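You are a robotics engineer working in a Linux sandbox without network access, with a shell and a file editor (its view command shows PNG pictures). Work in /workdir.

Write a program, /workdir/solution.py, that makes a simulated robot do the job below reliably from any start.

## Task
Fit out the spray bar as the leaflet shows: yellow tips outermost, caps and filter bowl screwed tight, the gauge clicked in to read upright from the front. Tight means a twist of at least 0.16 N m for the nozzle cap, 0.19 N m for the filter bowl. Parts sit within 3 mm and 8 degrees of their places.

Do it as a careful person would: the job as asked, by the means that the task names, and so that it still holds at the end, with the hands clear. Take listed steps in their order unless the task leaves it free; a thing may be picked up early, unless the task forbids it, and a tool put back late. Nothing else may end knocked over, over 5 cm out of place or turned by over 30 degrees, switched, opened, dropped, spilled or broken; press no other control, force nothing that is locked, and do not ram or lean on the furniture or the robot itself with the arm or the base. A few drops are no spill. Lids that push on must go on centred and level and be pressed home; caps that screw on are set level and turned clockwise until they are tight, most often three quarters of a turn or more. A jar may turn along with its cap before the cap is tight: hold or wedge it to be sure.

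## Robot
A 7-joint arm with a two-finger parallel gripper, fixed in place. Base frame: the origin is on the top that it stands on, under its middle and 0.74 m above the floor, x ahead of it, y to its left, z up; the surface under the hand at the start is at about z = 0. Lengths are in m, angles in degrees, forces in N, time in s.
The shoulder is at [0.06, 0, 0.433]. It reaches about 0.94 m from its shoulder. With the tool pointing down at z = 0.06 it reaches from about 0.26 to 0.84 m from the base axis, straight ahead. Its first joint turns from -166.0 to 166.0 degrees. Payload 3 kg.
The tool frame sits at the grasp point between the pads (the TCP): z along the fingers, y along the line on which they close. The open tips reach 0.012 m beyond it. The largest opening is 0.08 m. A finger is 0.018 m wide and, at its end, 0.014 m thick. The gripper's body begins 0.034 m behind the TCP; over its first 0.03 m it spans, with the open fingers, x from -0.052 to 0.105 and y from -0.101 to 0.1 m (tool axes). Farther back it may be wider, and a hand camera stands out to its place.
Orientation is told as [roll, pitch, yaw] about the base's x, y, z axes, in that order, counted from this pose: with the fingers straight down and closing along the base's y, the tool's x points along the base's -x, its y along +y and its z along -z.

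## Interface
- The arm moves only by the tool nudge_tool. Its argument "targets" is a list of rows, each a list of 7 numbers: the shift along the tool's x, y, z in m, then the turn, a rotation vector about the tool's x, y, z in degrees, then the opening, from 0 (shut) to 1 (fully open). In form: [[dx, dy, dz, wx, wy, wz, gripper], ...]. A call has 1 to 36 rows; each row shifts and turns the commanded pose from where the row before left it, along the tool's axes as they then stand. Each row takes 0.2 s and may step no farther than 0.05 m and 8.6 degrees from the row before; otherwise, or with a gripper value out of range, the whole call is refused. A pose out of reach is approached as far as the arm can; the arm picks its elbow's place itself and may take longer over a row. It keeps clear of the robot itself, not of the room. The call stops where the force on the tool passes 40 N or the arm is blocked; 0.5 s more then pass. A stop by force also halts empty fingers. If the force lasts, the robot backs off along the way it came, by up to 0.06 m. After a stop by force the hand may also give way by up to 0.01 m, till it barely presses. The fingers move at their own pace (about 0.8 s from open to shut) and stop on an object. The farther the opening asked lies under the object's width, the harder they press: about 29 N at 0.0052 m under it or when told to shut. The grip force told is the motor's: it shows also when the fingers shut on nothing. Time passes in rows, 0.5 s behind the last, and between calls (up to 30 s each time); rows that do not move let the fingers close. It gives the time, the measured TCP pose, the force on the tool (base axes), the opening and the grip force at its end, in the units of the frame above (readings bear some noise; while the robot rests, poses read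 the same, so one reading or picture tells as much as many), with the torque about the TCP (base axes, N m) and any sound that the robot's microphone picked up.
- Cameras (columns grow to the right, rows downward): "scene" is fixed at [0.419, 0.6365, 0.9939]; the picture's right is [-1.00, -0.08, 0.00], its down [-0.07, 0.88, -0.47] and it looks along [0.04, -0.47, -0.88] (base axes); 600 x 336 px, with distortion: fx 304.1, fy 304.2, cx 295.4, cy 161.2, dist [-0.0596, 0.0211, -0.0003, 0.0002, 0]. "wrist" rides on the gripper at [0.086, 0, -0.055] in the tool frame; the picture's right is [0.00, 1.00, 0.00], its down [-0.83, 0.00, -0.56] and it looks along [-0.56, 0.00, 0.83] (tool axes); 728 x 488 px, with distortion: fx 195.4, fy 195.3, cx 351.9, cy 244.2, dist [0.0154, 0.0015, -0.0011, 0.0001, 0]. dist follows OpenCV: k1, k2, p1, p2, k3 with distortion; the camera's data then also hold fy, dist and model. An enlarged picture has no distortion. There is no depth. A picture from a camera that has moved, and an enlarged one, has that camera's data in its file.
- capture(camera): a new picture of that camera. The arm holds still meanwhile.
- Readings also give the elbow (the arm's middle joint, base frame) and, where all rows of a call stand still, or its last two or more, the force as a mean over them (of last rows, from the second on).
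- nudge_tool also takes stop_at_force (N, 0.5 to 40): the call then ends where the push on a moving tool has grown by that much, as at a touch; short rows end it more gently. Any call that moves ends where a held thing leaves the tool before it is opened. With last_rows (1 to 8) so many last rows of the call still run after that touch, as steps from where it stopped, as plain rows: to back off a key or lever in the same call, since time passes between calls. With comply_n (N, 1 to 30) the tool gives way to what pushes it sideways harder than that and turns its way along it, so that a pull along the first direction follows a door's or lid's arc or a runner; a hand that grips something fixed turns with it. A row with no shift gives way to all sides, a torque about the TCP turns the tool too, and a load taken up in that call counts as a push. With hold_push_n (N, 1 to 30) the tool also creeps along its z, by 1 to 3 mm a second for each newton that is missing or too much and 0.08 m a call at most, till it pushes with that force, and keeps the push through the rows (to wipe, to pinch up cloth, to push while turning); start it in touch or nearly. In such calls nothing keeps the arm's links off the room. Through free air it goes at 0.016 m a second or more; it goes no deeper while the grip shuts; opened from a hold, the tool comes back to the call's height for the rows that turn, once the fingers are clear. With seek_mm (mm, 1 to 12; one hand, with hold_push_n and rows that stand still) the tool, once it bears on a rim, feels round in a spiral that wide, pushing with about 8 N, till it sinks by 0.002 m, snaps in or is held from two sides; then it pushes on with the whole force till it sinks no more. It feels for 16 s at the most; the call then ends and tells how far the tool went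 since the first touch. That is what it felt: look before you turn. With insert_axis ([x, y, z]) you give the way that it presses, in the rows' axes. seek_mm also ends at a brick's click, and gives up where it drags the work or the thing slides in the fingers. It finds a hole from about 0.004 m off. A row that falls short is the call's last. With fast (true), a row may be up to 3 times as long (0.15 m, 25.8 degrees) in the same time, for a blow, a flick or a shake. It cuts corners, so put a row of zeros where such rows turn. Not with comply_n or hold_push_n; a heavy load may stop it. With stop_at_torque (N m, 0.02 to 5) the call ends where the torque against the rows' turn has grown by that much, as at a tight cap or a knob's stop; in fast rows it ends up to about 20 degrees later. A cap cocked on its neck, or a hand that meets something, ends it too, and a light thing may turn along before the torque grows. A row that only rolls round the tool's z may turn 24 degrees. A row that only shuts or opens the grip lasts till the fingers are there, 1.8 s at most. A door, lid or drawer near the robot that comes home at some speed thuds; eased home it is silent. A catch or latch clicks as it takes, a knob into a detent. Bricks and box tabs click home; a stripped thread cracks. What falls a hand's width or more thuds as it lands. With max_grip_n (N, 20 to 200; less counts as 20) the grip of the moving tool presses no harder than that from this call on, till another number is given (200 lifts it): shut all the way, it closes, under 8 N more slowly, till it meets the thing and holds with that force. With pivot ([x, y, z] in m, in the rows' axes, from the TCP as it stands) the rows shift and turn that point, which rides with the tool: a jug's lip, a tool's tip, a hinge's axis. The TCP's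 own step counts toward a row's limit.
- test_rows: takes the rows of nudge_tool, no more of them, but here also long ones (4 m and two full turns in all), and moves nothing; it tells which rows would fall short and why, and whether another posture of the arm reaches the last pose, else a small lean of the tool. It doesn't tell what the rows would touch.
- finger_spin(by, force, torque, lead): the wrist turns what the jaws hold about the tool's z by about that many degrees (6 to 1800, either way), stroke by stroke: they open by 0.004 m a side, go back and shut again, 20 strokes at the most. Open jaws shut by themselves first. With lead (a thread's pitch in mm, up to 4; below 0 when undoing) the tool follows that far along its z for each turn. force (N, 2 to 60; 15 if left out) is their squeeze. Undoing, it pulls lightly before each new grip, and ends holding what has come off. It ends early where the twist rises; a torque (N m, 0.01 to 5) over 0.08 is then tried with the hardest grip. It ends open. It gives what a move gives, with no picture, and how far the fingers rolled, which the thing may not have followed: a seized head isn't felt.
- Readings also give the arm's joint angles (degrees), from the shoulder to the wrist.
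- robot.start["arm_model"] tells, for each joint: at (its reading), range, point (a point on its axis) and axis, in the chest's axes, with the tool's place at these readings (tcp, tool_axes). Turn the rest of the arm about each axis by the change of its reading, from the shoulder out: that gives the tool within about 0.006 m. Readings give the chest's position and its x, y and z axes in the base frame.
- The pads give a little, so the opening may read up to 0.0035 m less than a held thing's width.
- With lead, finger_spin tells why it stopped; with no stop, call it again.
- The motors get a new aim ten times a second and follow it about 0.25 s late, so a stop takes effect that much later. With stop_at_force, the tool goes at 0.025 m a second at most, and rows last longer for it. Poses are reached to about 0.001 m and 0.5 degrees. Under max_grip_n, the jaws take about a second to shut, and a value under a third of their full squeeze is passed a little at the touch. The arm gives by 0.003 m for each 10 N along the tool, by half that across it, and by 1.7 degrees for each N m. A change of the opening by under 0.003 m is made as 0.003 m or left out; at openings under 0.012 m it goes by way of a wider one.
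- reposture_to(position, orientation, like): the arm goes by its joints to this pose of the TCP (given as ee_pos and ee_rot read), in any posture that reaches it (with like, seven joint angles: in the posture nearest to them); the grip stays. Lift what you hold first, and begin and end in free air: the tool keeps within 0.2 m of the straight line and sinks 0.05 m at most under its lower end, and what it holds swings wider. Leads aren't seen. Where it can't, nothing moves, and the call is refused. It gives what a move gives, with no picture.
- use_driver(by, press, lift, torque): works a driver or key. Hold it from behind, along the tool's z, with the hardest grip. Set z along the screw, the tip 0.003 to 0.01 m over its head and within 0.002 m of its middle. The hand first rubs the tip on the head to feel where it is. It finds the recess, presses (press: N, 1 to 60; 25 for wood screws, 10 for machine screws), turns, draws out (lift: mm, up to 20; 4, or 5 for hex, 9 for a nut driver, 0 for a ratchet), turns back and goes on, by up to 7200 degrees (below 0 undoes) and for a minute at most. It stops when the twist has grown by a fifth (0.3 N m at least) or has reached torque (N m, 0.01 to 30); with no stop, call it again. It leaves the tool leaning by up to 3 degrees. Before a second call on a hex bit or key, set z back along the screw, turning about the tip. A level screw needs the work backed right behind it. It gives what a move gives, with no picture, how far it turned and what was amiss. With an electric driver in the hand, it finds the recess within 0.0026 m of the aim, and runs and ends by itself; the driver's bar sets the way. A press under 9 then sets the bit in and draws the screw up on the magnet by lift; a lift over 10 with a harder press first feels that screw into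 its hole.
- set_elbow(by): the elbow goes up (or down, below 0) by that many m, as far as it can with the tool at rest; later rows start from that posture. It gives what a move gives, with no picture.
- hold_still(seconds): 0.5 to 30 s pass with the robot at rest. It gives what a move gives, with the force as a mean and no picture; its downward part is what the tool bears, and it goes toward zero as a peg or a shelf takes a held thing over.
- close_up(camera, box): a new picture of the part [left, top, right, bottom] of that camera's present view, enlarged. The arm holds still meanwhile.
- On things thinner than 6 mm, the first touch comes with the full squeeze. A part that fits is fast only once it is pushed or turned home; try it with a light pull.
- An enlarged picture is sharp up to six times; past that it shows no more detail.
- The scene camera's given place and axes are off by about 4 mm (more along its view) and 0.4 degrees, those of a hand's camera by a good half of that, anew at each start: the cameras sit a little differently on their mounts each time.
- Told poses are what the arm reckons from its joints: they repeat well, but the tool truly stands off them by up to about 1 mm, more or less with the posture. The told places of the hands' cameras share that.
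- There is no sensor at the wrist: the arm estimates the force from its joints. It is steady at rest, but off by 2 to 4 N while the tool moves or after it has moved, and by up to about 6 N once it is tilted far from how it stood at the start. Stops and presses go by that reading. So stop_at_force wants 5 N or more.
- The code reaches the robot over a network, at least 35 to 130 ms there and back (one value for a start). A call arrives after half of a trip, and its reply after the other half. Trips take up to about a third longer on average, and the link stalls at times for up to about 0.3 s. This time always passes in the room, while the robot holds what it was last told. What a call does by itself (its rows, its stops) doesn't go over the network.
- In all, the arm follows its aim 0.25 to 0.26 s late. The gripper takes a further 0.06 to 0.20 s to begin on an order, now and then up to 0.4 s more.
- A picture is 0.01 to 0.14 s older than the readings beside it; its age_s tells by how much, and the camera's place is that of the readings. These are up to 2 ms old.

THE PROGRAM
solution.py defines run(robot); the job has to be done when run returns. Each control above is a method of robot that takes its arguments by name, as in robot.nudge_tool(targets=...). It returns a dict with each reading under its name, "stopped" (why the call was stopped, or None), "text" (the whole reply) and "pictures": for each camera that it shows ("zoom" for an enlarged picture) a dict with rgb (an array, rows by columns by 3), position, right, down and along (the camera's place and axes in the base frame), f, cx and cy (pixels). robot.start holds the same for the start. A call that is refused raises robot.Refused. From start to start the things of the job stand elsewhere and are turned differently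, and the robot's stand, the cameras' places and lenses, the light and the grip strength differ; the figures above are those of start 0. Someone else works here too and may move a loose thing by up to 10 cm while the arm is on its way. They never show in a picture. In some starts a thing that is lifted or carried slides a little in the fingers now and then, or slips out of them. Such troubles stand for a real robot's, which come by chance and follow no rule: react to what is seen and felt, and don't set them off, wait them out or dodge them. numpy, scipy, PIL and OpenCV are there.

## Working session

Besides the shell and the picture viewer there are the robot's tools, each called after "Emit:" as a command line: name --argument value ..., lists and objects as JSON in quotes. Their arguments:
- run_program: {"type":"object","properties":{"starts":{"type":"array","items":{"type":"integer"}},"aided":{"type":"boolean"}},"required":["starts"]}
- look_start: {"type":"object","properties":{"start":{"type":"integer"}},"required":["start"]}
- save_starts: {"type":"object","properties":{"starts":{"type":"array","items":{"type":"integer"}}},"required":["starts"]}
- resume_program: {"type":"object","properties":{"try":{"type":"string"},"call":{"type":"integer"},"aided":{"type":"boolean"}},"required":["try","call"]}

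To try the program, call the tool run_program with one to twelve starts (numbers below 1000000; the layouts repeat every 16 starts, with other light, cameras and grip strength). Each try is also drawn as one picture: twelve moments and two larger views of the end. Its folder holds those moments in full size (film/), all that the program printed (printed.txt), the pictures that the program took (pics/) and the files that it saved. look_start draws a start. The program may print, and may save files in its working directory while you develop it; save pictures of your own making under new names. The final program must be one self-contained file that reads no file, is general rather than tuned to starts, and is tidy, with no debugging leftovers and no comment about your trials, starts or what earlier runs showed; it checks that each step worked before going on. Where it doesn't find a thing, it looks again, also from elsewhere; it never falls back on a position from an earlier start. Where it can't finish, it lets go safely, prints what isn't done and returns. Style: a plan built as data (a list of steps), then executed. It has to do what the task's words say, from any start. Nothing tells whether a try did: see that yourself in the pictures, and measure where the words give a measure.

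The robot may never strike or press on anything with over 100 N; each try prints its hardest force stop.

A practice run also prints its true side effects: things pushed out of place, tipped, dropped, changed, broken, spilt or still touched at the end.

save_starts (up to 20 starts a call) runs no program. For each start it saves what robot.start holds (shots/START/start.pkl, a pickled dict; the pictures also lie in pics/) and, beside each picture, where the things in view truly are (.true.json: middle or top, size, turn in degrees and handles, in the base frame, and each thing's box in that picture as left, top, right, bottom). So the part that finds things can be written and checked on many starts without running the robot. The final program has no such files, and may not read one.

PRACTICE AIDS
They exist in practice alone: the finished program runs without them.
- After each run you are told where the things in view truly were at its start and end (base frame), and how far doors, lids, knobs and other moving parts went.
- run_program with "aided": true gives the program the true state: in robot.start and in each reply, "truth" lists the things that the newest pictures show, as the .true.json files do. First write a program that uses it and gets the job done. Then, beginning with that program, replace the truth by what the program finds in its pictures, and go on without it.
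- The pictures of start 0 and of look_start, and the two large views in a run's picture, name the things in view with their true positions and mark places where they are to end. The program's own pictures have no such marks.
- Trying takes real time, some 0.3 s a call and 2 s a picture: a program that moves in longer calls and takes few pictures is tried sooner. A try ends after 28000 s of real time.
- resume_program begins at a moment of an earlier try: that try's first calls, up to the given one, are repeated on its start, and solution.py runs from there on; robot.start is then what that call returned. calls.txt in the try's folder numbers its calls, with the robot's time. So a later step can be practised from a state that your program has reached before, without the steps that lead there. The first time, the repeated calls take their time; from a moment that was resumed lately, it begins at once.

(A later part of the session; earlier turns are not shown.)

```bash
cd /workdir && cat src/b_vision.py
```

```text
# ---------------------------------------------------------------- pictures

# Mixes of log red, green and blue that make a colour stand out against the bench.
CHANNELS = {
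    'red': (1., -1., 0.),
    'yellow': (0.7, 0.3, -1.),
    'blue': (-0.7, -0.3, 1.),
    'green': (-0.8, 1., -0.2),
    'dark': (-1 / 3, -1 / 3, -1 / 3),
    'light': (1 / 3, 1 / 3, 1 / 3),
    'pale': (1.2, -1.8, 1.2),
}


class View:
    """A picture, the frame of its camera (right, down, along) and the boxes of the hand that are in its way."""

    def __init__(self, picture, camera, blockers=()):
        self.camera, self.blockers, self.channels = camera, list(blockers), {}
        self.focal = np.array([picture['f'], picture.get('fy', picture['f'])])
        self.centre = np.array([picture['cx'], picture['cy']])
        self.dist = np.array(picture.get('dist', np.zeros(5)), float)
        self.size = np.array(picture['rgb'].shape[1::-1])
        self.log = np.log(cv2.GaussianBlur(picture['rgb'].astype(np.float32), (0, 0), 0.7) + 8)

    def project(self, points):
        local = self.camera.inner(points)
        depth = np.maximum(local[..., 2], 1e-3)
        x, y = np.clip(local[..., 0] / depth, -5, 5), np.clip(local[..., 1] / depth, -5, 5)
        k1, k2, p1, p2, k3 = self.dist
        r2 = x * x + y * y
        gain = 1 + r2 * (k1 + r2 * (k2 + r2 * k3))
        bent = [x * gain + 2 * p1 * x * y + p2 * (r2 + 2 * x * x), y * gain + 2 * p2 * x * y + p1 * (r2 + 2 * y * y)]
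        return np.stack(bent, -1) * self.focal + self.centre

    def shows(self, points, margin=0.001):
        pixels = self.project(points)
        shown = ((pixels > 3) & (pixels < self.size - 4)).all(-1) & (self.camera.inner(points)[..., 2] > 0.01)
        for box in self.blockers:
            shown &= ~box.hides(self.camera.origin, points, margin)
        return shown

    def pixels_per_metre(self, point):
        return self.focal[0] / self.camera.inner(point)[2]

    def channel(self, name):
        if name not in self.channels:
            self.channels[name] = self.log @ np.float32(CHANNELS[name])
        return self.channels[name]

    def point_at(self, pixel, height):
        """The point of that height which a pixel shows."""
        lens = np.array([[self.focal[0], 0, self.centre[0]], [0, self.focal[1], self.centre[1]], [0, 0, 1]])
        way = self.camera.axes @ np.r_[cv2.undistortPoints(np.array([[pixel]], float), lens, self.dist).ravel(), 1]
        return self.camera.origin + way * (height - self.camera.origin[2]) / min(way[2], -0.05)

    def cover(self, solids, above=-0.005):
        """The pixels that the solids cover, as far as they stand above a height."""
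        mask = np.zeros(self.size[::-1], np.uint8)
        for solid in solids:
            points = solid.skin(0.02)
            points = points[(self.camera.inner(points)[:, 2] > 0.015) & (points[:, 2] > above)]
            if len(points) > 2:
                cv2.fillConvexPoly(mask, cv2.convexHull(np.round(self.project(points)).astype(np.int32)), 1)
        return mask > 0


def sample(image, pixels):
    return ndimage.map_coordinates(image, [pixels[..., 1], pixels[..., 0]], order=1, mode='nearest')


def find_edges(view, image, points, tangents, outward, reach):
    """For points of a contour: the steepest outward fall of the image nearby, as pixels, normals and strengths."""
    pixels = view.project(points)
    normals = unit(view.project(points + 1e-5 * tangents) - pixels)[:, ::-1] * (1, -1)
    normals *= np.sign(((view.project(points + 1e-5 * outward) - pixels) * normals).sum(1))[:, None]
    steps = np.arange(-reach - 1.5, reach + 1.6, 0.5)
    profile = sample(image, pixels[:, None] + steps[:, None] * normals[:, None])
    fall = profile[:, :-4] + profile[:, 1:-3] - profile[:, 3:-1] - profile[:, 4:]
    steps = steps[2:-2]
    best = (fall * (1 - 0.3 * (steps / reach) ** 2))[:, 1:-1].argmax(1) + 1
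    before, peak, after = (fall[np.arange(len(best)), best + k] for k in (-1, 0, 1))
    offset = steps[best] + 0.5 * np.clip(0.5 * (before - after) / np.minimum(before - 2 * peak + after, -1e-6), -1, 1)
    return pixels + offset[:, None] * normals, normals, peak / 2


def solve(residuals, count):
    """One Gauss-Newton step from zero."""
    now = residuals(np.zeros(count))
    slopes = np.stack([(residuals(step) - now) / 1e-3 for step in np.eye(count) * 1e-3], 1)
    return -np.linalg.lstsq(slopes, now, rcond=None)[0]


class Shape:
    """A solid of revolution. Its outline is a list of (radius, height, coloured) in mm, where coloured
    tells whether the stretch that ends there stands out in the channel. Where the flanks mirror
    their surroundings, the rims alone make the contour."""

    def __init__(self, channel, outline, contrast=0.12, flanks=True):
        table = np.array(outline, float)
        self.channel, self.contrast, self.flanks = channel, contrast, flanks
        self.r, self.z, self.coloured = table[:, 0] * MM, table[:, 1] * MM, table[1:, 2] > 0
        self.radius, self.height = self.r.max(), self.z.max()

    def lowest_point(self, pose):
        return pose.foot[2] + (self.z * pose.axis[2] - self.r * np.hypot(*pose.axis[:2])).min()

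    def rims(self, pose):
        """Points round all corners of the outline."""
        return np.vstack([Cylinder(Pose(pose.at(z), pose.axis), r, 0).skin(1) for r, z in zip(self.r, self.z)])

    def looks_coloured(self, eye, points):
        """Whether the rays from the eye through the points first meet a coloured stretch (all in own axes)."""
        way = points - eye
        nearest, coloured = np.full(len(points), np.inf), np.zeros(len(points), bool)
        with np.errstate(all='ignore'):
            for r0, z0, r1, z1, flag in zip(self.r, self.z, self.r[1:], self.z[1:], self.coloured):
                if z0 == z1:
                    t = (z0 - eye[2]) / way[:, 2]
                    r = np.linalg.norm(eye[:2] + t[:, None] * way[:, :2], axis=1)
                    hits = [(t, (r - r0) * (r - r1) <= 0)]
                else:
                    slope = (r1 - r0) / (z1 - z0)
                    start, gain = r0 + slope * (eye[2] - z0), slope * way[:, 2]
                    a = (way[:, :2] ** 2).sum(1) - gain ** 2
                    b = way[:, :2] @ eye[:2] - start * gain
                    root = np.sqrt(b * b - a * (eye[:2] @ eye[:2] - start ** 2))
                    hits = [(t, (eye[2] + t * way[:, 2] - z0) * (eye[2] + t * way[:, 2] - z1) <= 0)
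                            for t in ((-b - root) / a, (-b + root) / a)]
                for t, valid in hits:
                    first = valid & (t > 0) & (t < nearest)
                    nearest[first], coloured[first] = t[first], flag
        return coloured

    def contour(self, pose, view):
        """The visible border of the coloured area: points, tangents and outward directions."""
        across = unit(np.cross(pose.axis, view.camera.origin - pose.foot + 1e-7))
        frame = Frame(pose.foot, np.stack([np.cross(across, pose.axis), across, pose.axis], 1))
        eye = frame.inner(view.camera.origin)
        pitch = (self.radius + self.height) / 50
        points, tangents = [], []
        for r, z in zip(self.r, self.z):
            angles = np.linspace(0, 2 * np.pi, int(2 * np.pi * r / pitch), endpoint=False)
            points.append(np.stack([r * np.cos(angles), r * np.sin(angles), z + 0 * angles], 1))
            tangents.append(np.stack([-np.sin(angles), np.cos(angles), 0 * angles], 1))
        for r0, z0, r1, z1 in zip(self.r, self.z, self.r[1:], self.z[1:]):
            cosine = 2 if z0 == z1 else (r0 + (r1 - r0) / (z1 - z0) * (eye[2] - z0)) / max(eye[0], 1e-9)
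            if self.flanks and abs(cosine) < 1:
                shares = np.arange(0.5, abs(z1 - z0) / pitch)[:, None] * pitch / abs(z1 - z0)
                for side in (-1, 1):
                    radial = np.array([cosine, side * np.sqrt(1 - cosine ** 2), 0])
                    a, b = radial * r0 + UP * z0, radial * r1 + UP * z1
                    points.append(a + (b - a) * shares)
                    tangents.append(unit(b - a) + 0 * shares)
        points, tangents = np.vstack(points), np.vstack(tangents)
        aside = unit(np.cross(tangents, points - eye))
        left, right = (self.looks_coloured(eye, points + side * 3e-5 * aside) for side in (-1, 1))
        keep = (left != right) & view.shows(frame.outer(points))
        outward = np.where(left[:, None], aside, -aside)
        return frame.outer(points[keep]), tangents[keep] @ frame.axes.T, outward[keep] @ frame.axes.T

    def search(self, pose, view, span, plane=np.eye(3)[:2]):
        """The best of a grid of shifts of the pose in a plane, and how well its contour lies on edges."""
        points, _, outward = (array[::2] for array in self.contour(pose, view))
        if len(points) < 8:
            return pose, 0.
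        image, score = view.channel(self.channel), 0.
        while span > 0.0003:
            pitch = span / 6
            shifts = lattice(*[np.arange(-6, 7) * pitch] * 2) @ plane
            aside = outward * max(0.8 * pitch, 1.2 / view.pixels_per_metre(pose.foot))
            inside, outside = (sample(image, view.project(points + shifts[:, None] + side * aside)) for side in (-1, 1))
            scores = np.clip((inside - outside) / (3 * self.contrast), -1, 1).mean(1)
            score, shift = scores.max(), shifts[scores.argmax()]
            pose, points, span = Pose(pose.foot + shift, pose.axis), points + shift, span / 4
        return pose, score

    def likeness(self, pose, view):
        """The share of the contour that has the colour inside it and not outside."""
        points, _, outward = self.contour(pose, view)
        if len(points) < 12:
            return 0.
        image, aside = view.channel(self.channel), outward * max(0.8 * MM, 1.5 / view.pixels_per_metre(pose.foot))
        inside, outside = (sample(image, view.project(points + side * aside)) for side in (-1, 1))
        return float(np.mean(inside - outside > 1.5 * self.contrast))

    def sight(self, pose, view, reach):
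        """Points of the contour, each with the pixel where its edge shows, the edge's normal and its strength."""
        points, tangents, outward = self.contour(pose, view)
        return points, *find_edges(view, view.channel(self.channel), points, tangents, outward, reach)

    def fit(self, pose, view, shift_doubt, turn_doubt=(0, 0, 0), axes=np.eye(3), expected=None, hinge=None):
        """Fits the contour to the edges of a view. The doubts (m and degrees, in the given axes) tell how far
        it may stray from the expected pose, turning about the height of the hinge. Gives the pose and
        the share of the contour that lies on edges."""
        expected, hinge = expected or pose, hinge or self.height / 2
        doubts = np.r_[shift_doubt, np.radians(turn_doubt), 0.4] + 1e-9
        swell, quality = 0., 0.
        for reach in (9, 6, 4, 3, 2.5, 2.5):
            points, edges, normals, strength = self.sight(pose, view, reach)
            if len(points) < 12:
                return pose, 0.
            hub, pixels = pose.at(hinge), view.project(points)
            strayed = np.r_[(hub - expected.at(hinge)) @ axes, np.cross(expected.axis, pose.axis) @ axes, swell]
            error = ((edges - pixels) * normals).sum(1) - swell
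            moves = [axis + 0 * points for axis in axes.T] + [np.cross(axis, points - hub) for axis in axes.T]
            slopes = np.stack([((view.project(points + 1e-6 * move) - pixels) * normals).sum(1) / 1e-6
                               for move in moves] + [np.ones(len(points))], 1)
            sharp = np.clip(strength / self.contrast - 0.5, 0, 1)
            weight = np.sqrt(sharp / (1 + (3 * error / reach) ** 2) * 50 / len(points))
            step = doubts * np.linalg.lstsq(np.vstack([np.eye(7), slopes * doubts * weight[:, None]]),
                                            np.r_[-strayed / doubts, error * weight], rcond=None)[0]
            axis = turn(np.degrees(axes @ step[3:6])) @ pose.axis
            pose = Pose(hub + axes @ step[:3] - axis * hinge, axis)
            swell, quality = swell + step[6], float(np.mean((np.abs(error) < 1.8) & (strength > self.contrast)))
        return pose, quality

    def locate(self, pose, view, span, turn_doubt=(0, 0, 0), height_doubt=0.0015):
        """The pose within a span of the given one that fits a view, and the likeness there."""
        pose, _ = self.fit(self.search(pose, view, span)[0], view, (0.003, 0.003, height_doubt), turn_doubt)
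        return pose, self.likeness(pose, view)

    def righted(self, pose, view):
        """The pose with foot and head the right way round, for shapes whose contour doesn't tell."""
        return pose

    def follow(self, expected, view, play):
        """The pose of a part in the fingers, which may have slid down between them or turned about the pads."""
        pads, axes = view.tool.outer(PAD_MIDDLE), tool_axes(bearing(view.tool.axes[:, 1]) - 90)
        hinge = (pads - expected.foot) @ expected.axis
        pose, quality = self.fit(expected, view, (0.0002, 0.0004, 0.0002), (0.3, 0.5, 0.3), axes)
        if self.likeness(pose, view) > 0.6 and np.linalg.norm((pose.foot - expected.foot) @ axes[:, ::2]) < play:
            return expected
        plane, doubts = axes.T[::2] * [[0.25], [1]], (0.0006, 0.0004, 0.003)
        starts = [self.search(Pose(pads + rotation @ (expected.foot - pads), rotation @ expected.axis), view, 0.01, plane)
                  for rotation in turn(np.arange(-40, 41, 5)[:, None] * axes[:, 1])]
        slid = self.fit(starts[len(starts) // 2][0], view, doubts, (0.3, 0.3, 0.3), axes, expected, hinge)
        turned = self.fit(max(starts, key=lambda start: start[1])[0], view, doubts, (0.3, 6, 0.3), axes, expected, hinge)
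        unlikely = 0.15 + angle_between(turned[0].axis, expected.axis) / 100
        return (pose, slid[0], turned[0])[np.argmax([quality - 0.05, slid[1], turned[1] - unlikely])]


def disc(radius):
    return Shape('dark', [(0, 0, 0), (radius, 0, 1)])


class Band(Shape):
    """A ring that lies on a red flange as wide as itself, and is known by hiding the red there."""

    def likeness(self, pose, view):
        toward = unit((view.camera.origin - pose.foot) * (1, 1, 0))
        near = pose.foot + turn(np.linspace(-50, 50, 15)[:, None] * UP) @ toward * self.radius
        ring, flange = (sample(view.channel('red'), view.project(near + UP * height)) for height in (0.0025, -0.004))
        return float(np.mean(flange - ring > 0.4))


class Sleeve(Shape):
    """The cap. Its contour is alike from both ends, but its head has a narrow hole and its foot a wide bore."""
    RINGS = (0.0055, 0.0108, 0.0152)

    def righted(self, pose, view):
        head_on = pose.axis @ (view.camera.origin - pose.at(self.height / 2)) > 0
        end = Pose(pose.at(self.height * head_on), pose.axis * (1 if head_on else -1))
        rings = np.array([Cylinder(end, radius, 0).skin(1) for radius in self.RINGS])
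        if angle_between(end.axis, view.camera.origin - end.foot) > 72 or view.shows(rings).mean() < 0.7:
            return pose
        hole, bore = np.abs(np.diff(sample(view.channel('light'), view.project(rings)), axis=0))
        doubt = np.median(bore - hole if head_on else hole - bore)
        return Pose(pose.at(self.height), -pose.axis) if doubt > 0.2 else pose


class Dial(Shape):
    """The gauge. Its case is a mirror, so it is known by its white face with the hub, the needle and the ticks
    or, where that is turned away, by its brass stem."""
    FACE, HUB = Shape('light', [(0, 0, 0), (23.5, 0, 1)], 0.1), disc(2.25)
    TICK_ANGLES, TICK_RADII = -13. * np.arange(21), np.where(np.arange(21) % 5, 20., 19.35) * MM

    def shows_face(self, pose, view):
        return angle_between(pose.axis, view.camera.origin - pose.at(self.height)) < 68

    def on_face(self, pose, radii, angles):
        across = unit(np.cross(pose.axis, [0.48, 0.64, 0.6]))
        angles = np.radians(angles)[..., None]
        directions = across * np.cos(angles) + np.cross(pose.axis, across) * np.sin(angles)
        return pose.at(self.height) + np.asarray(radii)[..., None] * directions

    def ticks(self, pose, view):
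        """The angle of the scale's zero, and where each tick shows and how clearly."""
        spokes = self.on_face(pose, np.linspace(0.006, 0.015, 12), np.arange(360.)[:, None])
        zero = ndimage.gaussian_filter1d(sample(view.channel('red'), view.project(spokes)).mean(1), 3, mode='wrap').argmax()
        radii, sides = np.arange(17, 23.1, 0.15)[:, None] * MM, np.linspace(-6, 6, 33)
        patches = self.on_face(pose, radii, zero + self.TICK_ANGLES[:, None, None] + sides)
        dark = sample(view.channel('dark'), view.project(patches))
        dark -= np.median(dark, 2, keepdims=True)
        strength = dark.max((1, 2))
        weight = np.maximum(dark - 0.4 * strength[:, None, None], 1e-9)
        radius, side = ((weight * value).sum((1, 2)) / weight.sum((1, 2)) for value in (radii, sides))
        points = self.on_face(pose, radius, zero + self.TICK_ANGLES + side)
        return zero + np.median(side), points, strength * ((weight > 1e-6).mean((1, 2)) < 0.2)

    def needle(self, pose, view):
        return self.on_face(pose, 1., self.ticks(pose, view)[0]) - pose.at(self.height)

    def sight(self, pose, view, reach):
        if not self.shows_face(pose, view):
            return super().sight(pose, view, reach)
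        zero, found, strength = self.ticks(pose, view)
        points = self.on_face(pose, self.TICK_RADII, zero + self.TICK_ANGLES)
        shown = np.repeat(np.flatnonzero(view.shows(points)), 4)
        normals = np.resize([[1., 0.], [0., 1.], [-1., 0.], [0., -1.]], (len(shown), 2))
        return points[shown], view.project(found[shown]), normals, strength[shown]

    def legibility(self, pose, view):
        """The share of the ticks that show where they should."""
        if not self.shows_face(pose, view):
            return 0.
        points, pixels, _, strength = self.sight(pose, view, 0)
        near = np.linalg.norm(view.project(points) - pixels, axis=1) < 0.8 * MM * view.pixels_per_metre(pose.foot)
        return float(np.mean(near & (strength > self.contrast))) if len(points) > 24 else 0.

    def likeness(self, pose, view):
        if not self.shows_face(pose, view):
            return super().likeness(pose, view)
        return max(self.legibility(pose, view), self.FACE.likeness(Pose(pose.at(self.height), pose.axis), view))

    def search(self, pose, view, span, plane=np.eye(3)[:2]):
        if not self.shows_face(pose, view):
            return super().search(pose, view, span, plane)
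        face, score = self.FACE.search(Pose(pose.at(self.height), pose.axis), view, span, plane)
        hub, _ = self.HUB.search(face, view, 0.004, plane)
        by_face, by_hub = (Pose(top.at(-self.height), pose.axis) for top in (face, hub))
        legibility = self.legibility(by_hub, view)
        return by_hub if legibility > 0.3 else by_face, (score + legibility) / 2

    def fit(self, pose, view, *doubts):
        fitted, quality = super().fit(pose, view, *doubts)
        return fitted if quality > 0.4 else pose, quality


def pad_edges():
    """Edges of the black pads of the open hand, in the tool frame: points, tangents and outward directions."""
    shares = np.linspace(0, 1, 14)[:, None]
    rows = []
    for side in (-1, 1):
        for a, b, outward in (((-9, 41, -5.35), (-9, 46, -5.35), (0, 0, -1)),
                              ((9, 42.5, 9.4), (9, 47.5, 9.4), (0, 0, 1)),
                              ((9, 49.3, -4), (9, 49.3, 7), (0, 1, 0))):
            a, b, outward = (np.array(vector) * (1, side, 1) for vector in (a, b, outward))
            rows.append(np.stack([(a + (b - a) * shares) * MM, unit(b - a) + 0 * shares, outward + 0 * shares]))
    return np.concatenate(rows, 1)


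def fit_mount(pictures, told):
    """The camera's true frame in the tool frame, from pictures of the open fingers, and the share of edges found."""
    points, tangents, outward = pad_edges()
    views = [View(picture, told) for picture in pictures]
    images = [view.channel('dark') for view in views]
    doubts = np.array([2 * MM] * 3 + [0.15] * 3)

    def place(change):
        for view in views:
            view.camera = Frame(told.origin + change[:3] * doubts[:3], turn(change[3:] * doubts[3:]) @ told.axes)

    def contrast(change):
        place(change)
        return sum(np.clip(sample(image, view.project(points - outward * 0.6 * MM))
                           - sample(image, view.project(points + outward * 0.6 * MM)), -0.5, 0.5).sum()
                   for view, image in zip(views, images))

    shifts = lattice(np.arange(-3.6, 3.7, 0.4), np.arange(-3.6, 3.7, 0.4), np.arange(-7, 7.1, 1)) @ told.axes.T
    change = max((np.r_[shift, 0, 0, 0] for shift in shifts), key=contrast)
    for reach in (6, 4, 3, 2.5, 2.5):
        place(change)
        found = [find_edges(view, image, points, tangents, outward, reach) for view, image in zip(views, images)]

        def errors(step):
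            place(change + step)
            return np.concatenate([((view.project(points) - edges) * normals).sum(1)
                                   for view, (edges, normals, _) in zip(views, found)])

        sharp = np.concatenate([strength for _, _, strength in found]) > 0.15
        weight = sharp * np.sqrt(1 / (1 + (4 * errors(0) / reach) ** 2) / len(views))
        change = change + solve(lambda step: np.r_[errors(step) * weight, change + step], 6)
    quality = np.mean(sharp & (np.abs(errors(0)) < 1))
    return views[0].camera, quality


def tint_of(view):
    """Red against green and green against blue, which shadows leave alone."""
    return view.log[..., :2] - view.log[..., 1:]


def bench_tint(views):
    """The tint of the bench's green top: the commonest one among the greenish pixels."""
    tints = np.vstack([tint_of(view)[::4, ::4].reshape(-1, 2) for view in views])
    greenness = tints[:, 1] - tints[:, 0]
    return np.median(tints[greenness > np.percentile(greenness, 90) - 0.1], 0)


def sort_pixels(view, bench):
    """Masks of the colours that matter, given the bench's tint."""
    tint, light = tint_of(view) - np.float32(bench), view.channel('light')
    masks = {'bench': np.linalg.norm(tint, axis=-1) < 0.14}
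    for name, direction, strength in (('red', -9, 0.65), ('yellow', 63, 0.45), ('green', 147, 0.33), ('blue', -125, 0.45),
                                      ('neutral', -45, 0.13)):
        along, across = tint @ level(direction)[:2], tint @ level(direction + 90)[:2]
        masks[name] = (along > strength) & (np.abs(across) < 0.5 * along + 0.05)
    small = [cv2.resize(np.float32(image), None, fx=0.125, fy=0.125, interpolation=cv2.INTER_AREA)
             for image in (masks['bench'] * light, masks['bench'])]
    lit, share = (cv2.GaussianBlur(image, (0, 0), 3) + 1e-3 * image.mean() + 1e-9 for image in small)
    light = light - cv2.resize(lit / share, light.shape[::-1])
    shadow = masks['bench'] & (light > -0.9) & (cv2.morphologyEx(light, cv2.MORPH_BLACKHAT, np.ones((19, 19))) < 0.45)
    masks['black'] = (light < -0.45) & (np.linalg.norm(tint, axis=-1) < 0.45) & ~shadow
    masks['pale'] = masks['neutral'] & ~masks['red'] & (light > -0.1)
    masks['grey'] = masks['neutral'] & (light < 0)
    masks['other'] = ~masks['bench']
    return masks
```

```bash
cd /workdir && cat src/d_arm.py src/e_plan.py
```

```text
# ---------------------------------------------------------------- the arm

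class Kinematics:
    """The arm's model, for many postures at once."""

    def __init__(self, start):
        model = start['arm_model']
        chest = Frame(np.array(start['chest position']), np.array(start['chest axes']).T)
        self.rest = np.array(model['at'])
        self.low, self.high = np.array(model['range']).T
        self.points, self.hinges = chest.outer(model['point']), unit(np.array(model['axis']) @ chest.axes.T)
        self.tool = chest @ Frame(np.array(model['tcp']), Rotation.from_matrix(np.array(model['tool_axes']).T).as_matrix())
        self.shoulder = self.points[1]

    def forward(self, postures):
        """TCP, tool axes, and a point and the axis of each joint."""
        rotation, shift = np.tile(np.eye(3), (len(postures), 1, 1)), np.zeros((len(postures), 3))
        points, hinges = [], []
        for point, hinge, angle in zip(self.points, self.hinges, (postures - self.rest).T):
            points.append(rotation @ point + shift)
            hinges.append(rotation @ hinge)
            rotation = rotation @ turn(angle[:, None] * hinge)
            shift = points[-1] - rotation @ point
        return rotation @ self.tool.origin + shift, rotation @ self.tool.axes, np.stack(points, 1), np.stack(hinges, 1)

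    def frames(self, postures):
        return list(map(Frame, *self.forward(postures)[:2]))

    def inverse(self, origins, axes, postures, margin=3.):
        """Postures near the given ones that reach the poses, and which of them do."""
        for _ in range(30):
            tcp, now, points, hinges = self.forward(postures)
            twist = Rotation.from_matrix(axes @ now.transpose(0, 2, 1)).as_rotvec()
            error = np.hstack([origins - tcp, 0.3 * twist])
            slopes = np.concatenate([np.cross(hinges, tcp[:, None] - points), 0.3 * hinges], 2)
            for _ in range(2):
                normal = slopes.transpose(0, 2, 1) @ slopes + 2e-4 * np.eye(6)
                step = np.degrees(slopes @ np.linalg.solve(normal, error[..., None]))[..., 0]
                stuck = ((postures <= self.low + margin) & (step < 0)) | ((postures >= self.high - margin) & (step > 0))
                slopes = slopes * ~stuck[..., None]
            step *= np.minimum(1, 20 / (np.abs(step).max(1, keepdims=True) + 1e-9))
            postures = np.clip(postures + step, self.low + margin, self.high - margin)
        return postures, np.linalg.norm(error, axis=1) < 3e-4

    def seeds(self, origins, axes):
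        """First guesses for each pose: the plain posture, and the wrist swung to either side."""
        azimuth = bearing(origins - self.shoulder)
        heading = bearing(axes[:, :, 1]) - 90
        guesses = []
        for swing in ((0, 0, 0, 0), (-28, 9, -95, 77), (28, -9, 95, -77), (25, -39, -55, 45), (-25, 39, 55, -45)):
            roll = (azimuth - heading + swing[3] + 225) % 360 - 225
            guesses.append(np.stack([azimuth + swing[0], 30 + 0 * roll, swing[1] + 0 * roll, 135 + 0 * roll,
                                     swing[2] + 0 * roll, 15 + 0 * roll, roll], 1))
        return np.clip(np.stack(guesses, 1), self.low, self.high)

    def link_clearance(self, postures, obstacles):
        """How far the links from the elbow to the flange stay from the obstacles."""
        tcp, axes, points, hinges = self.forward(postures)
        elbow, wrist, pointing = points[:, 3], points[:, 4], axes[:, :, 2]
        balls = [(elbow + (wrist - elbow) * share, radius)
                 for share, radius in ((0, 0.09), (0.25, 0.08), (0.5, 0.08), (0.75, 0.085), (1, 0.075))]
        balls += [(wrist + hinges[:, 5] * 0.085, 0.063), (wrist + hinges[:, 5] * 0.075 - unit(wrist - elbow) * 0.09, 0.05)]
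        balls += [(tcp - pointing * back, radius) for back, radius in ((0.13, 0.047), (0.17, 0.05), (0.21, 0.055), (0.25, 0.05))]
        centres = np.stack([centre for centre, _ in balls], 1)
        return (clearance(centres, obstacles) - [radius for _, radius in balls]).min(1)


class Arm:
    """Moves the tool and takes pictures. The rows of a move add up on the commanded pose, which aim follows."""

    def __init__(self, robot):
        self.robot, self.model = robot, Kinematics(robot.start)
        self.heard, self.lost_hold = '', False
        self.read(robot.start)
        self.aim, self.opening = self.tool, min(self.gap, 0.08)
        self.lens = robot.start['pictures']['wrist']
        self.told_mount = self.mount = self.tool.inverse() @ self.told_camera(self.lens)

    def read(self, reply):
        self.reply = reply
        axes = Rotation.from_euler('xyz', reply['ee_rot'], degrees=True).as_matrix() @ TOOL_DOWN
        self.tool = Frame(np.array(reply['ee_pos']), axes)
        self.posture, self.gap = np.array(reply['joint angles']), reply['finger_gap']
        self.heard += str(reply.get('heard') or '')
        self.lost_hold |= 'left the tool' in str(reply['stopped'])
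        return reply['stopped']

    def call(self, control, **arguments):
        """Runs a control that leaves the tool wherever it ends."""
        stopped = self.read(getattr(self.robot, control)(**arguments))
        self.aim = self.tool
        return stopped

    def move(self, goal, step=0.03, opening=None, rest=0, **options):
        """Moves the tool along a straight line. Gives the reason if it was stopped."""
        if opening is not None:
            self.opening = opening
        shift = goal.origin - self.aim.origin
        twist = Rotation.from_matrix(self.aim.axes.T @ goal.axes).as_rotvec(degrees=True)
        count = int(max(1, np.ceil(np.linalg.norm(shift) / step), np.ceil(np.linalg.norm(twist) / 6)))
        grip = float(np.clip(self.opening / 0.08, 0, 1))
        rows = [[*(shift / count @ self.aim.axes @ turn(twist * k / count)).tolist(), *(twist / count).tolist(), grip]
                for k in range(count)] + [[0.] * 6 + [grip]] * rest
        for first in range(0, len(rows), 36):
            stopped = self.read(self.robot.nudge_tool(targets=rows[first:first + 36], **options))
            if stopped:
                self.aim = self.tool
                return stopped
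        strayed = np.linalg.norm(self.tool.origin - goal.origin) > 1.3 * MM
        self.aim = self.tool if strayed else goal
        return None

    def reach(self, goal, step=0.03):
        """A move through free air that has to arrive."""
        for _ in range(3):
            stopped = self.move(goal, step)
            if stopped and 'left the tool' not in stopped:
                raise Trouble(f'the arm was stopped ({stopped})')
            if self.aim is goal:
                return
        if np.linalg.norm(self.tool.origin - goal.origin) > 3 * MM:
            raise Trouble('the arm fell short')

    def set_opening(self, opening, **options):
        self.move(self.aim, opening=opening, **options)

    def swing(self, goal, posture, splits=3):
        """Goes to a pose by the joints; in halves, if the whole is refused. Tells whether the arm got there."""
        angles = Rotation.from_matrix(goal.axes @ TOOL_DOWN).as_euler('xyz', degrees=True)
        try:
            stopped = self.call('reposture_to', position=goal.origin.tolist(), orientation=angles.tolist(),
                                like=posture.tolist())
        except self.robot.Refused:
            halfway = (self.posture + posture) / 2
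            return splits > 0 and self.swing(self.model.frames(halfway[None])[0], halfway, splits - 1) \
                and self.swing(goal, posture, splits - 1)
        if stopped or np.linalg.norm(self.tool.origin - goal.origin) > 5 * MM:
            raise Trouble(f'the arm did not arrive ({stopped})')
        self.aim = goal
        return True

    @staticmethod
    def told_camera(picture):
        axes = np.stack([picture['right'], picture['down'], picture['along']], 1)
        return Frame(np.array(picture['position']), Rotation.from_matrix(axes).as_matrix())

    def picture(self, point=None, width=None):
        """The wrist camera's whole picture, or one enlarged to show that width around a point."""
        self.read(self.robot.hold_still(seconds=0.5))
        if point is None:
            return self.robot.capture(camera='wrist')['pictures']['wrist']
        whole = View(self.lens, self.tool @ self.mount)
        zoom = np.clip(whole.size[1] / (width * whole.pixels_per_metre(point)), 1.2, 6)
        half = whole.size / zoom / 2
        middle = np.clip(whole.project(point), half, whole.size - half)
        box = [int(edge) for edge in (*(middle - half), *(middle + half))]
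        return self.robot.close_up(camera='wrist', box=box)['pictures']['zoom']

    def blockers(self, tool):
        return [Box(tool @ box.frame, box.low, box.high) for box in finger_boxes(self.gap) + HAND_BODY[:1]]

    def look(self, point=None, width=None):
        picture = self.picture(point, width)
        tool = self.told_camera(picture) @ self.told_mount.inverse()
        view = View(picture, tool @ self.mount, self.blockers(tool))
        view.tool = tool
        return view

    def calibrate(self, pictures, views):
        """Finds the camera's true place from pictures of the open fingers, and corrects the views taken so far."""
        mount, quality = fit_mount(pictures, self.told_mount)
        if quality < 0.5:
            raise Trouble('the fingers were not seen clearly')
        self.mount = mount
        for view in views:
            view.camera = view.tool @ mount



# ---------------------------------------------------------------- planning

HEADINGS, LEANS = np.arange(0, 360, 10), np.arange(-90, 71, 10)
TRAVEL_LAYER = Box(BASE, (-2, -2, -1), (2, 2, 0.048))


def hand_points(gap, pitch):
    """Points on the hand's body and on its fingers, in the tool frame."""
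    return (np.vstack([box.skin(pitch) for box in HAND_BODY]),
            np.vstack([box.skin(pitch / 2) for box in finger_boxes(gap)]))


def room(origins, axes, points, obstacles, floor=0.):
    """For each pose of the tool: how far the points that ride with it stay from the obstacles, if over the floor."""
    nearest, span = np.full(len(origins), 0.05), np.linalg.norm(points, axis=1).max()
    placed = points @ axes.transpose(0, 2, 1) + origins[:, None]
    for obstacle in obstacles:
        near = (obstacle.distance(origins) < span + nearest) & (nearest > floor)
        if near.any():
            nearest[near] = np.minimum(nearest[near], obstacle.distance(placed[near]).min(1))
    return nearest


def pad_reach(direction):
    """How far a pad reaches from its middle along a direction of the tool frame."""
    return np.abs(direction[..., ::2]) @ PAD_HALF[::2]


def grasp_frame(kind, pose, axes, floor=0.):
    """The tool's frame for holding a part with given tool axes, with the pads clear of the floor.
    A flat part on the floor is taken near the lowest corner of the pads."""
    upside_down = pose.axis[2] < -0.9
    middle = pose.at(kind.waist[0] + 0.004 if upside_down else max(kind.grip, kind.lowest + pad_reach(pose.axis @ axes)))
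    corner = axes[:, ::2] @ (-np.sign(axes[2, ::2].round(1)) * PAD_HALF[::2])
    middle[2] = max(middle[2], floor + 0.0012 - corner[2])
    if pose.at(kind.waist.mean())[2] < floor + 0.005:
        middle[:2] -= 0.7 * corner[:2]
    return Frame(middle - axes @ PAD_MIDDLE, axes)


def bite(thing, origins, axes):
    """For each pose of the tool: how far inside both pads the part's waist comes to lie."""
    kind, pose = thing.kind, thing.pose
    aside = unit(axes[:, :, 1] - (axes[:, :, 1] @ pose.axis)[:, None] * pose.axis) * kind.width / 2
    line = pose.at(np.linspace(*kind.waist, 12)[:, None])
    depths = [PAD_HALF - np.abs((line + (side * aside - origins)[:, None]) @ axes - PAD_MIDDLE) for side in (-1, 1)]
    return np.min(depths, -1).max(-1).min(0)


def opening_for(kind, askew=False):
    return 2 * kind.shape.radius + 0.011 + 0.006 * askew


def between_pads(held):
    """The pose, in the tool frame, into which the closing fingers bring a part."""
    return Pose(held.foot * (1, 0, 1), unit(held.axis * (1, 0, 1)))


def upright_lean(held):
    """The tool's lean at which a held part stands upright."""
    return np.degrees(np.arctan2(-held.axis[0], -held.axis[2]))


def upright_axes(held, heading):
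    """Tool axes near a heading with which a held part stands upright."""
    axes = tool_axes(heading, upright_lean(held))
    return turn(np.degrees(np.cross(axes @ held.axis, UP))) @ axes


def shortest_path(postures, is_free):
    """The indices that lead from the first posture to the second on free straight lines, or None."""
    steps = np.abs(postures[:, None] - postures) * (1, 1.5, 1, 1.5, 0.5, 0.5, 0.2)
    lengths, checked = np.linalg.norm(steps, axis=2) + 15, set()
    for _ in range(400):
        total, before = dijkstra(lengths, indices=1, return_predecessors=True)
        if np.isinf(total[0]):
            break
        path = [0]
        while path[-1] != 1:
            path.append(before[path[-1]])
        for a, b in set(zip(path, path[1:])) - checked:
            line = np.linspace(postures[a], postures[b], int(np.abs(postures[a] - postures[b]).max() / 2) + 3)
            if not (is_free(line[::6]).all() and is_free(line).all()):
                lengths[a, b] = lengths[b, a] = np.inf
                break
            checked.add((a, b))
        else:
            return path
    return None


@dataclass
class Way:
    """How the hand gets to a goal: it hovers in a posture, goes straight to a point over the goal, then down.
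    An askew grip only serves to carry a part to a better place."""
    goal: Frame
    lift: np.ndarray
    hover: np.ndarray
    posture: np.ndarray
    opening: float
    cost: float
    index: int
    askew: bool = False

    @property
    def heading(self):
        return bearing(self.goal.axes[:, 1]) - 90


class Planner:
    def __init__(self, arm, bench):
        self.arm, self.bench, self.model = arm, bench, arm.model
        self.chance = np.random.default_rng(0)

    def clearances(self, origins, axes, lifts, hovers, gap, obstacles, load=None):
        """The least room that the hand, and its load above the goal, have along each way."""
        body, fingers = hand_points(gap, 0.014)
        least = np.full(len(origins), 0.05)
        above = [(lifts + (hovers - lifts) * k / 4, True) for k in range(1, 5)]
        for shift, loaded in ((0 * lifts, False), (lifts, False), *above):
            free = least > 0
            if free.any():
                at, turned = (origins + shift)[free], axes[free]
                riders = np.vstack([fingers, load]) if loaded and load is not None else fingers
                least[free] = np.minimum(least[free], np.minimum(room(at, turned, body, [self.bench.top] + obstacles),
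                                                                 room(at, turned, riders, obstacles)))
        return least

    def posture_costs(self, postures):
        margin = np.minimum(postures - self.model.low, self.model.high - postures)
        stretched = np.maximum(62 - postures[:, 3], 0)
        return (np.maximum(14 - margin, 0) ** 2).sum(1) / 100 + (stretched / 14) ** 2 + np.abs(postures[:, [2, 4]]).sum(1) / 200

    def solve(self, origins, axes, postures, obstacles):
        """Postures near the given ones for poses of the tool, and their costs: infinite where they won't do."""
        postures, reached = self.model.inverse(origins, axes, postures)
        links = self.model.link_clearance(postures, [self.bench.top] + obstacles)
        costs = self.posture_costs(postures) + np.maximum(1 - links / 0.03, 0)
        return postures, np.where(reached & (links > 0.003) & (postures[:, 3] > 28), costs, np.inf)

    def postures(self, origins, axes, obstacles, floor=0.):
        """The postures for those poses of the tool that leave room for the hand: the pose's index, posture and cost."""
        indices = np.flatnonzero(room(origins, axes, hand_points(0, 0.06)[0], [self.bench.top] + obstacles, floor) > floor)
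        if not len(indices):
            return indices, np.zeros((0, 7)), np.zeros(0)
        seeds = self.model.seeds(origins[indices], axes[indices])
        indices = np.repeat(indices, seeds.shape[1])
        postures, costs = self.solve(origins[indices], axes[indices], seeds.reshape(-1, 7), obstacles)
        return tuple(array[np.isfinite(costs)] for array in (indices, postures, costs))

    def ways(self, goals, lift, rise, gap, obstacles, load=None, peek=0.):
        """The free ways to the goals, best first. The hand hovers by rise over a goal and by peek beyond it,
        or back along the fingers, and comes down the last stretch by lift."""
        origins, axes = np.array([goal.origin for goal in goals]), np.array([goal.axes for goal in goals])
        indices, postures, costs = self.postures(origins, axes, obstacles)
        options = []
        for index in np.unique(indices):
            _, across, along = axes[index].T
            if abs(across[2]) < 0.1:
                options.append((index, UP * rise + np.cross(across, UP) * peek))
            if 0.4 < -along[2] < 0.99 and not peek:
                options.append((index, UP * lift + along * (rise - lift) / along[2]))
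        if not options:
            return []
        chosen, hovers = map(np.array, zip(*options))
        spare = self.clearances(origins[chosen], axes[chosen], UP * lift + 0 * hovers, hovers, gap, obstacles, load)
        option, row = np.nonzero((chosen[:, None] == indices) & (spare[:, None] > 0.0015))
        if not len(row):
            return []
        indices, hovers, spare = chosen[option], hovers[option], spare[option]
        postures, hover_costs = self.solve(origins[indices] + hovers, axes[indices], postures[row], obstacles)
        aside = np.abs((bearing(axes[indices, :, 1]) - bearing(origins[indices] - self.model.shoulder) + 90) % 360 - 180)
        costs = (np.maximum(costs[row], hover_costs) + 3 * np.maximum(1 - spare / 0.012, 0) ** 2
                 + aside / 500 + np.hypot(*hovers[:, :2].T))
        found = {}
        for k in np.argsort(costs)[:np.isfinite(costs).sum()]:
            found.setdefault(indices[k], Way(goals[indices[k]], UP * lift, hovers[k], postures[k], gap, costs[k], indices[k]))
        return list(found.values())

    def approaches(self, thing, goals, obstacles, gap, askew=False):
        """The ways to the goals, from where the fingers hover well over a loose part."""
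        rise = max(0.084, thing.solid.skin(1)[:, 2].max() + 0.035) - np.median([goal.origin[2] for goal in goals])
        rise = max(rise, 0.072 - min(thing.pose.foot[2], 0.015))
        lift = {GAUGE: 0.024, SEAL: 0.01}.get(thing.kind, 0. if askew else 0.004)
        return [replace(way, askew=askew) for way in self.ways(goals, lift, rise, gap, obstacles)]

    def grasps(self, thing):
        """The ways to take hold of a loose part with the pads square to it."""
        kind, pose = thing.kind, thing.pose
        if pose.is_lying:
            turns = lattice(bearing(pose.axis) + np.array([0, 180]), np.arange(-60, 41, 4))
        else:
            turns = lattice(HEADINGS, np.arange(-60, 41, 10))
        goals = [grasp_frame(kind, pose, tool_axes(*angles), thing.floor) for angles in turns]
        rims = kind.shape.rims(pose)
        goals = [goal for goal in goals if clearance(goal.inner(rims), HAND_BODY).min() > 0.003]
        return self.approaches(thing, goals, self.bench.obstacles(pose, thing.floor), opening_for(kind))

    def end_grips(self, thing):
        """The ways to take a lying part by its two ends, for when it has rolled against something.
        Caps and the bowl are left out, since a finger would get caught in them."""
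        pose, length, goals = thing.pose, thing.kind.shape.height, []
        if abs(pose.axis[2]) > 0.25 or thing.kind not in (STRAINER, YELLOW_TIP, BLUE_TIP, ELEMENT):
            return []
        headings = bearing(pose.axis) + lattice([-90, 90], np.arange(-21, 22, 7)).sum(1)
        for heading, lean, aside in lattice(headings, np.arange(-60, 41, 5), [0, -0.005, 0.005]):
            axes, middle = tool_axes(heading, lean), pose.at(length / 2) + level(heading) * aside
            middle[2] = max(middle[2], thing.floor + 0.0015 + pad_reach(axes[2]))
            goals.append(Frame(middle - axes @ PAD_MIDDLE, axes))
        return self.approaches(thing, goals, [thing.solid, *self.bench.obstacles(pose, thing.floor)], length + 0.014, askew=True)

    def pinches(self, thing):
        """The ways to get a part out of a tight corner, with the hand askew to it. Heading, lean, roll and
        the part's place on the pads are varied round those that leave the most room and hold it best."""
        thing.settle()
        kind, pose, ways = thing.kind, thing.pose, []
        obstacles, gap = self.bench.obstacles(pose), opening_for(kind, askew=True)
        trials = lattice(np.arange(0, 360, 8), np.arange(-66, 41, 6), np.arange(-32, 33, 8), [0], [0], [0])
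        for spread in (1, 0.8, 0.6, 0.45, 0.3, 0.2, 0.15, 0):
            axes = turn(trials[:, :1] * UP) @ turn(trials[:, 1:2] * (0, -1, 0)) @ TOOL_DOWN @ turn(trials[:, 2:3] * (1, 0, 0))
            origins = pose.at(kind.waist.mean()) - axes @ PAD_MIDDLE + trials[:, 3:]
            skews, bites = np.abs(axes[:, :, 1] @ pose.axis), bite(thing, origins, axes)
            rows = np.flatnonzero((skews < 0.6) & (bites > 0.003))
            indices, _, costs = self.postures(origins[rows], axes[rows], obstacles, -0.02)
            strain = np.full(len(trials), np.inf)
            np.minimum.at(strain, rows[indices], costs)
            rows = np.flatnonzero(np.isfinite(strain))
            if not len(rows):
                return []
            points = np.vstack(hand_points(gap, 0.005 + 0.012 * spread))
            spare = np.minimum(room(origins[rows], axes[rows], points, [self.bench.top, thing.solid, *obstacles], -0.02), 0.008)
            aside = np.abs(((pose.at(kind.waist.mean()) - origins[rows]) * axes[rows, :, 1]).sum(1))
            flaws = (0.004 * skews[rows] + 0.2 * aside - np.minimum(2 * spare, 0.005 + 0.2 * spare)
                     - 0.8 * np.minimum(bites[rows], 0.007)) / MM + 0.3 * strain[rows]
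            best = np.argsort(flaws)[:40]
            rows, flaws, spare = rows[best], flaws[best], spare[best]
            if spread < 0.5:
                found = self.approaches(thing, list(map(Frame, origins[rows], axes[rows])), obstacles, gap, askew=True)
                ways += [replace(way, cost=way.cost + flaws[way.index]) for way in found if spare[way.index] > 0.001]
            changes = self.chance.normal(0, spread, (25, len(rows), 6)) * (4, 4, 4, 0.003, 0.003, 0.003)
            trials = np.vstack([trials[rows], *(trials[rows] + changes)])
        return ways

    def placings(self, kind, socket, goals, load=None, peek=0.):
        """The ways to bring a part to its socket with the tool at one of the goals."""
        way_in = kind.entry - kind.seat
        return self.ways(goals, way_in + 0.004, way_in + 0.016, opening_for(kind),
                         self.bench.obstacles(self.bench.socket(socket)), load, peek)

    def free_spots(self, kind, near):
        """Places on the bench where a part can stand and be taken from straight above, the handiest first."""
        spots = patch(np.arange(-0.3, 0.8, 0.02), np.arange(-0.7, 0.7, 0.02))
        reach = np.linalg.norm((spots - self.model.shoulder)[:, :2], axis=1)
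        spots = spots[self.bench.holds(spots[:, :2], 0.08) & (reach > 0.31) & (reach < 0.66)]
        obstacles = self.bench.obstacles()
        low = clearance(spots + UP * 0.01, obstacles) - kind.shape.radius
        high = clearance(spots + UP * 0.09, [*self.bench.leaflet, *self.bench.walls(), *ROBOT_BODY])
        costs = np.linalg.norm(spots - near, axis=1) + 8 * np.maximum(0.08 - low, 0) + 4 * np.maximum(0.16 - high, 0)
        chosen = []
        for spot in spots[np.argsort(costs)][np.sort(costs) < 1.2]:
            if len(chosen) < 8 and all(np.linalg.norm(spot - other) > 0.06 for other in chosen):
                chosen.append(spot)
        return chosen

    def route(self, posture, load, refused):
        """Postures that lead from the arm's to the given one on free straight lines of the joints.
        They keep off the beginnings of the refused stretches."""
        points = np.vstack([*hand_points(self.arm.gap, 0.03), *([] if load is None else [load])])
        obstacles = self.bench.obstacles()

        def spare(postures):
            tcp, axes, _, _ = self.model.forward(postures)
            return tcp, np.minimum(room(tcp, axes, points, obstacles + [TRAVEL_LAYER]),
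                                   self.model.link_clearance(postures, obstacles + [self.bench.top]))

        ends = np.array([self.arm.posture, posture])
        end_points, end_room = spare(ends)

        def is_free(postures):
            tcp, free = spare(postures)
            needed = (end_room - 0.003 + 0.15 * np.linalg.norm(tcp[:, None] - end_points, axis=2)).min(1)
            for start, end in refused:
                barrier = start + unit(end - start) * min(10, np.linalg.norm(end - start) / 2)
                free[np.linalg.norm(postures - barrier, axis=1) < 0.9 * np.linalg.norm(barrier - start)] = -1
            return free > np.minimum(needed, 0.02)

        for scatter in (0, 25, 70):
            nodes = self.waypoints(ends, scatter)
            nodes = np.vstack([ends, nodes[is_free(nodes)]])
            path = shortest_path(nodes, is_free)
            if path:
                return nodes[path[1:]]
        raise Trouble('the arm has no free route')

    def waypoints(self, ends, scatter):
        """Postures above two given ones and between them, and a number that are scattered round each."""
        tcp, axes, _, _ = self.model.forward(ends)
        raised = [self.model.inverse(tcp + UP * rise, axes, ends) for rise in (0.025, 0.06, 0.12, 0.2)]
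        high = self.model.seeds(tcp, axes)[:, 0] * (1, 0, 0, 0, 0, 0, 1) + (0, -12, 0, 132, 0, 56, 0)
        blends = [np.linspace(*(ends + (high - ends) * share), 4) for share in (0.06, 0.12, 0.2, 0.35, 0.6, 1)]
        blends += [ends + (high - ends) * (0, share, 0, share, 0, 0, 0) for share in (0.5, 1)]
        blends += list(ends + (high - ends) * self.chance.random((scatter, 2, 7)) + self.chance.normal(0, 15, (scatter, 2, 7)))
        nodes = np.vstack([postures[reached] for postures, reached in raised] + blends)
        return np.clip(nodes, self.model.low + 3, self.model.high - 3)
```

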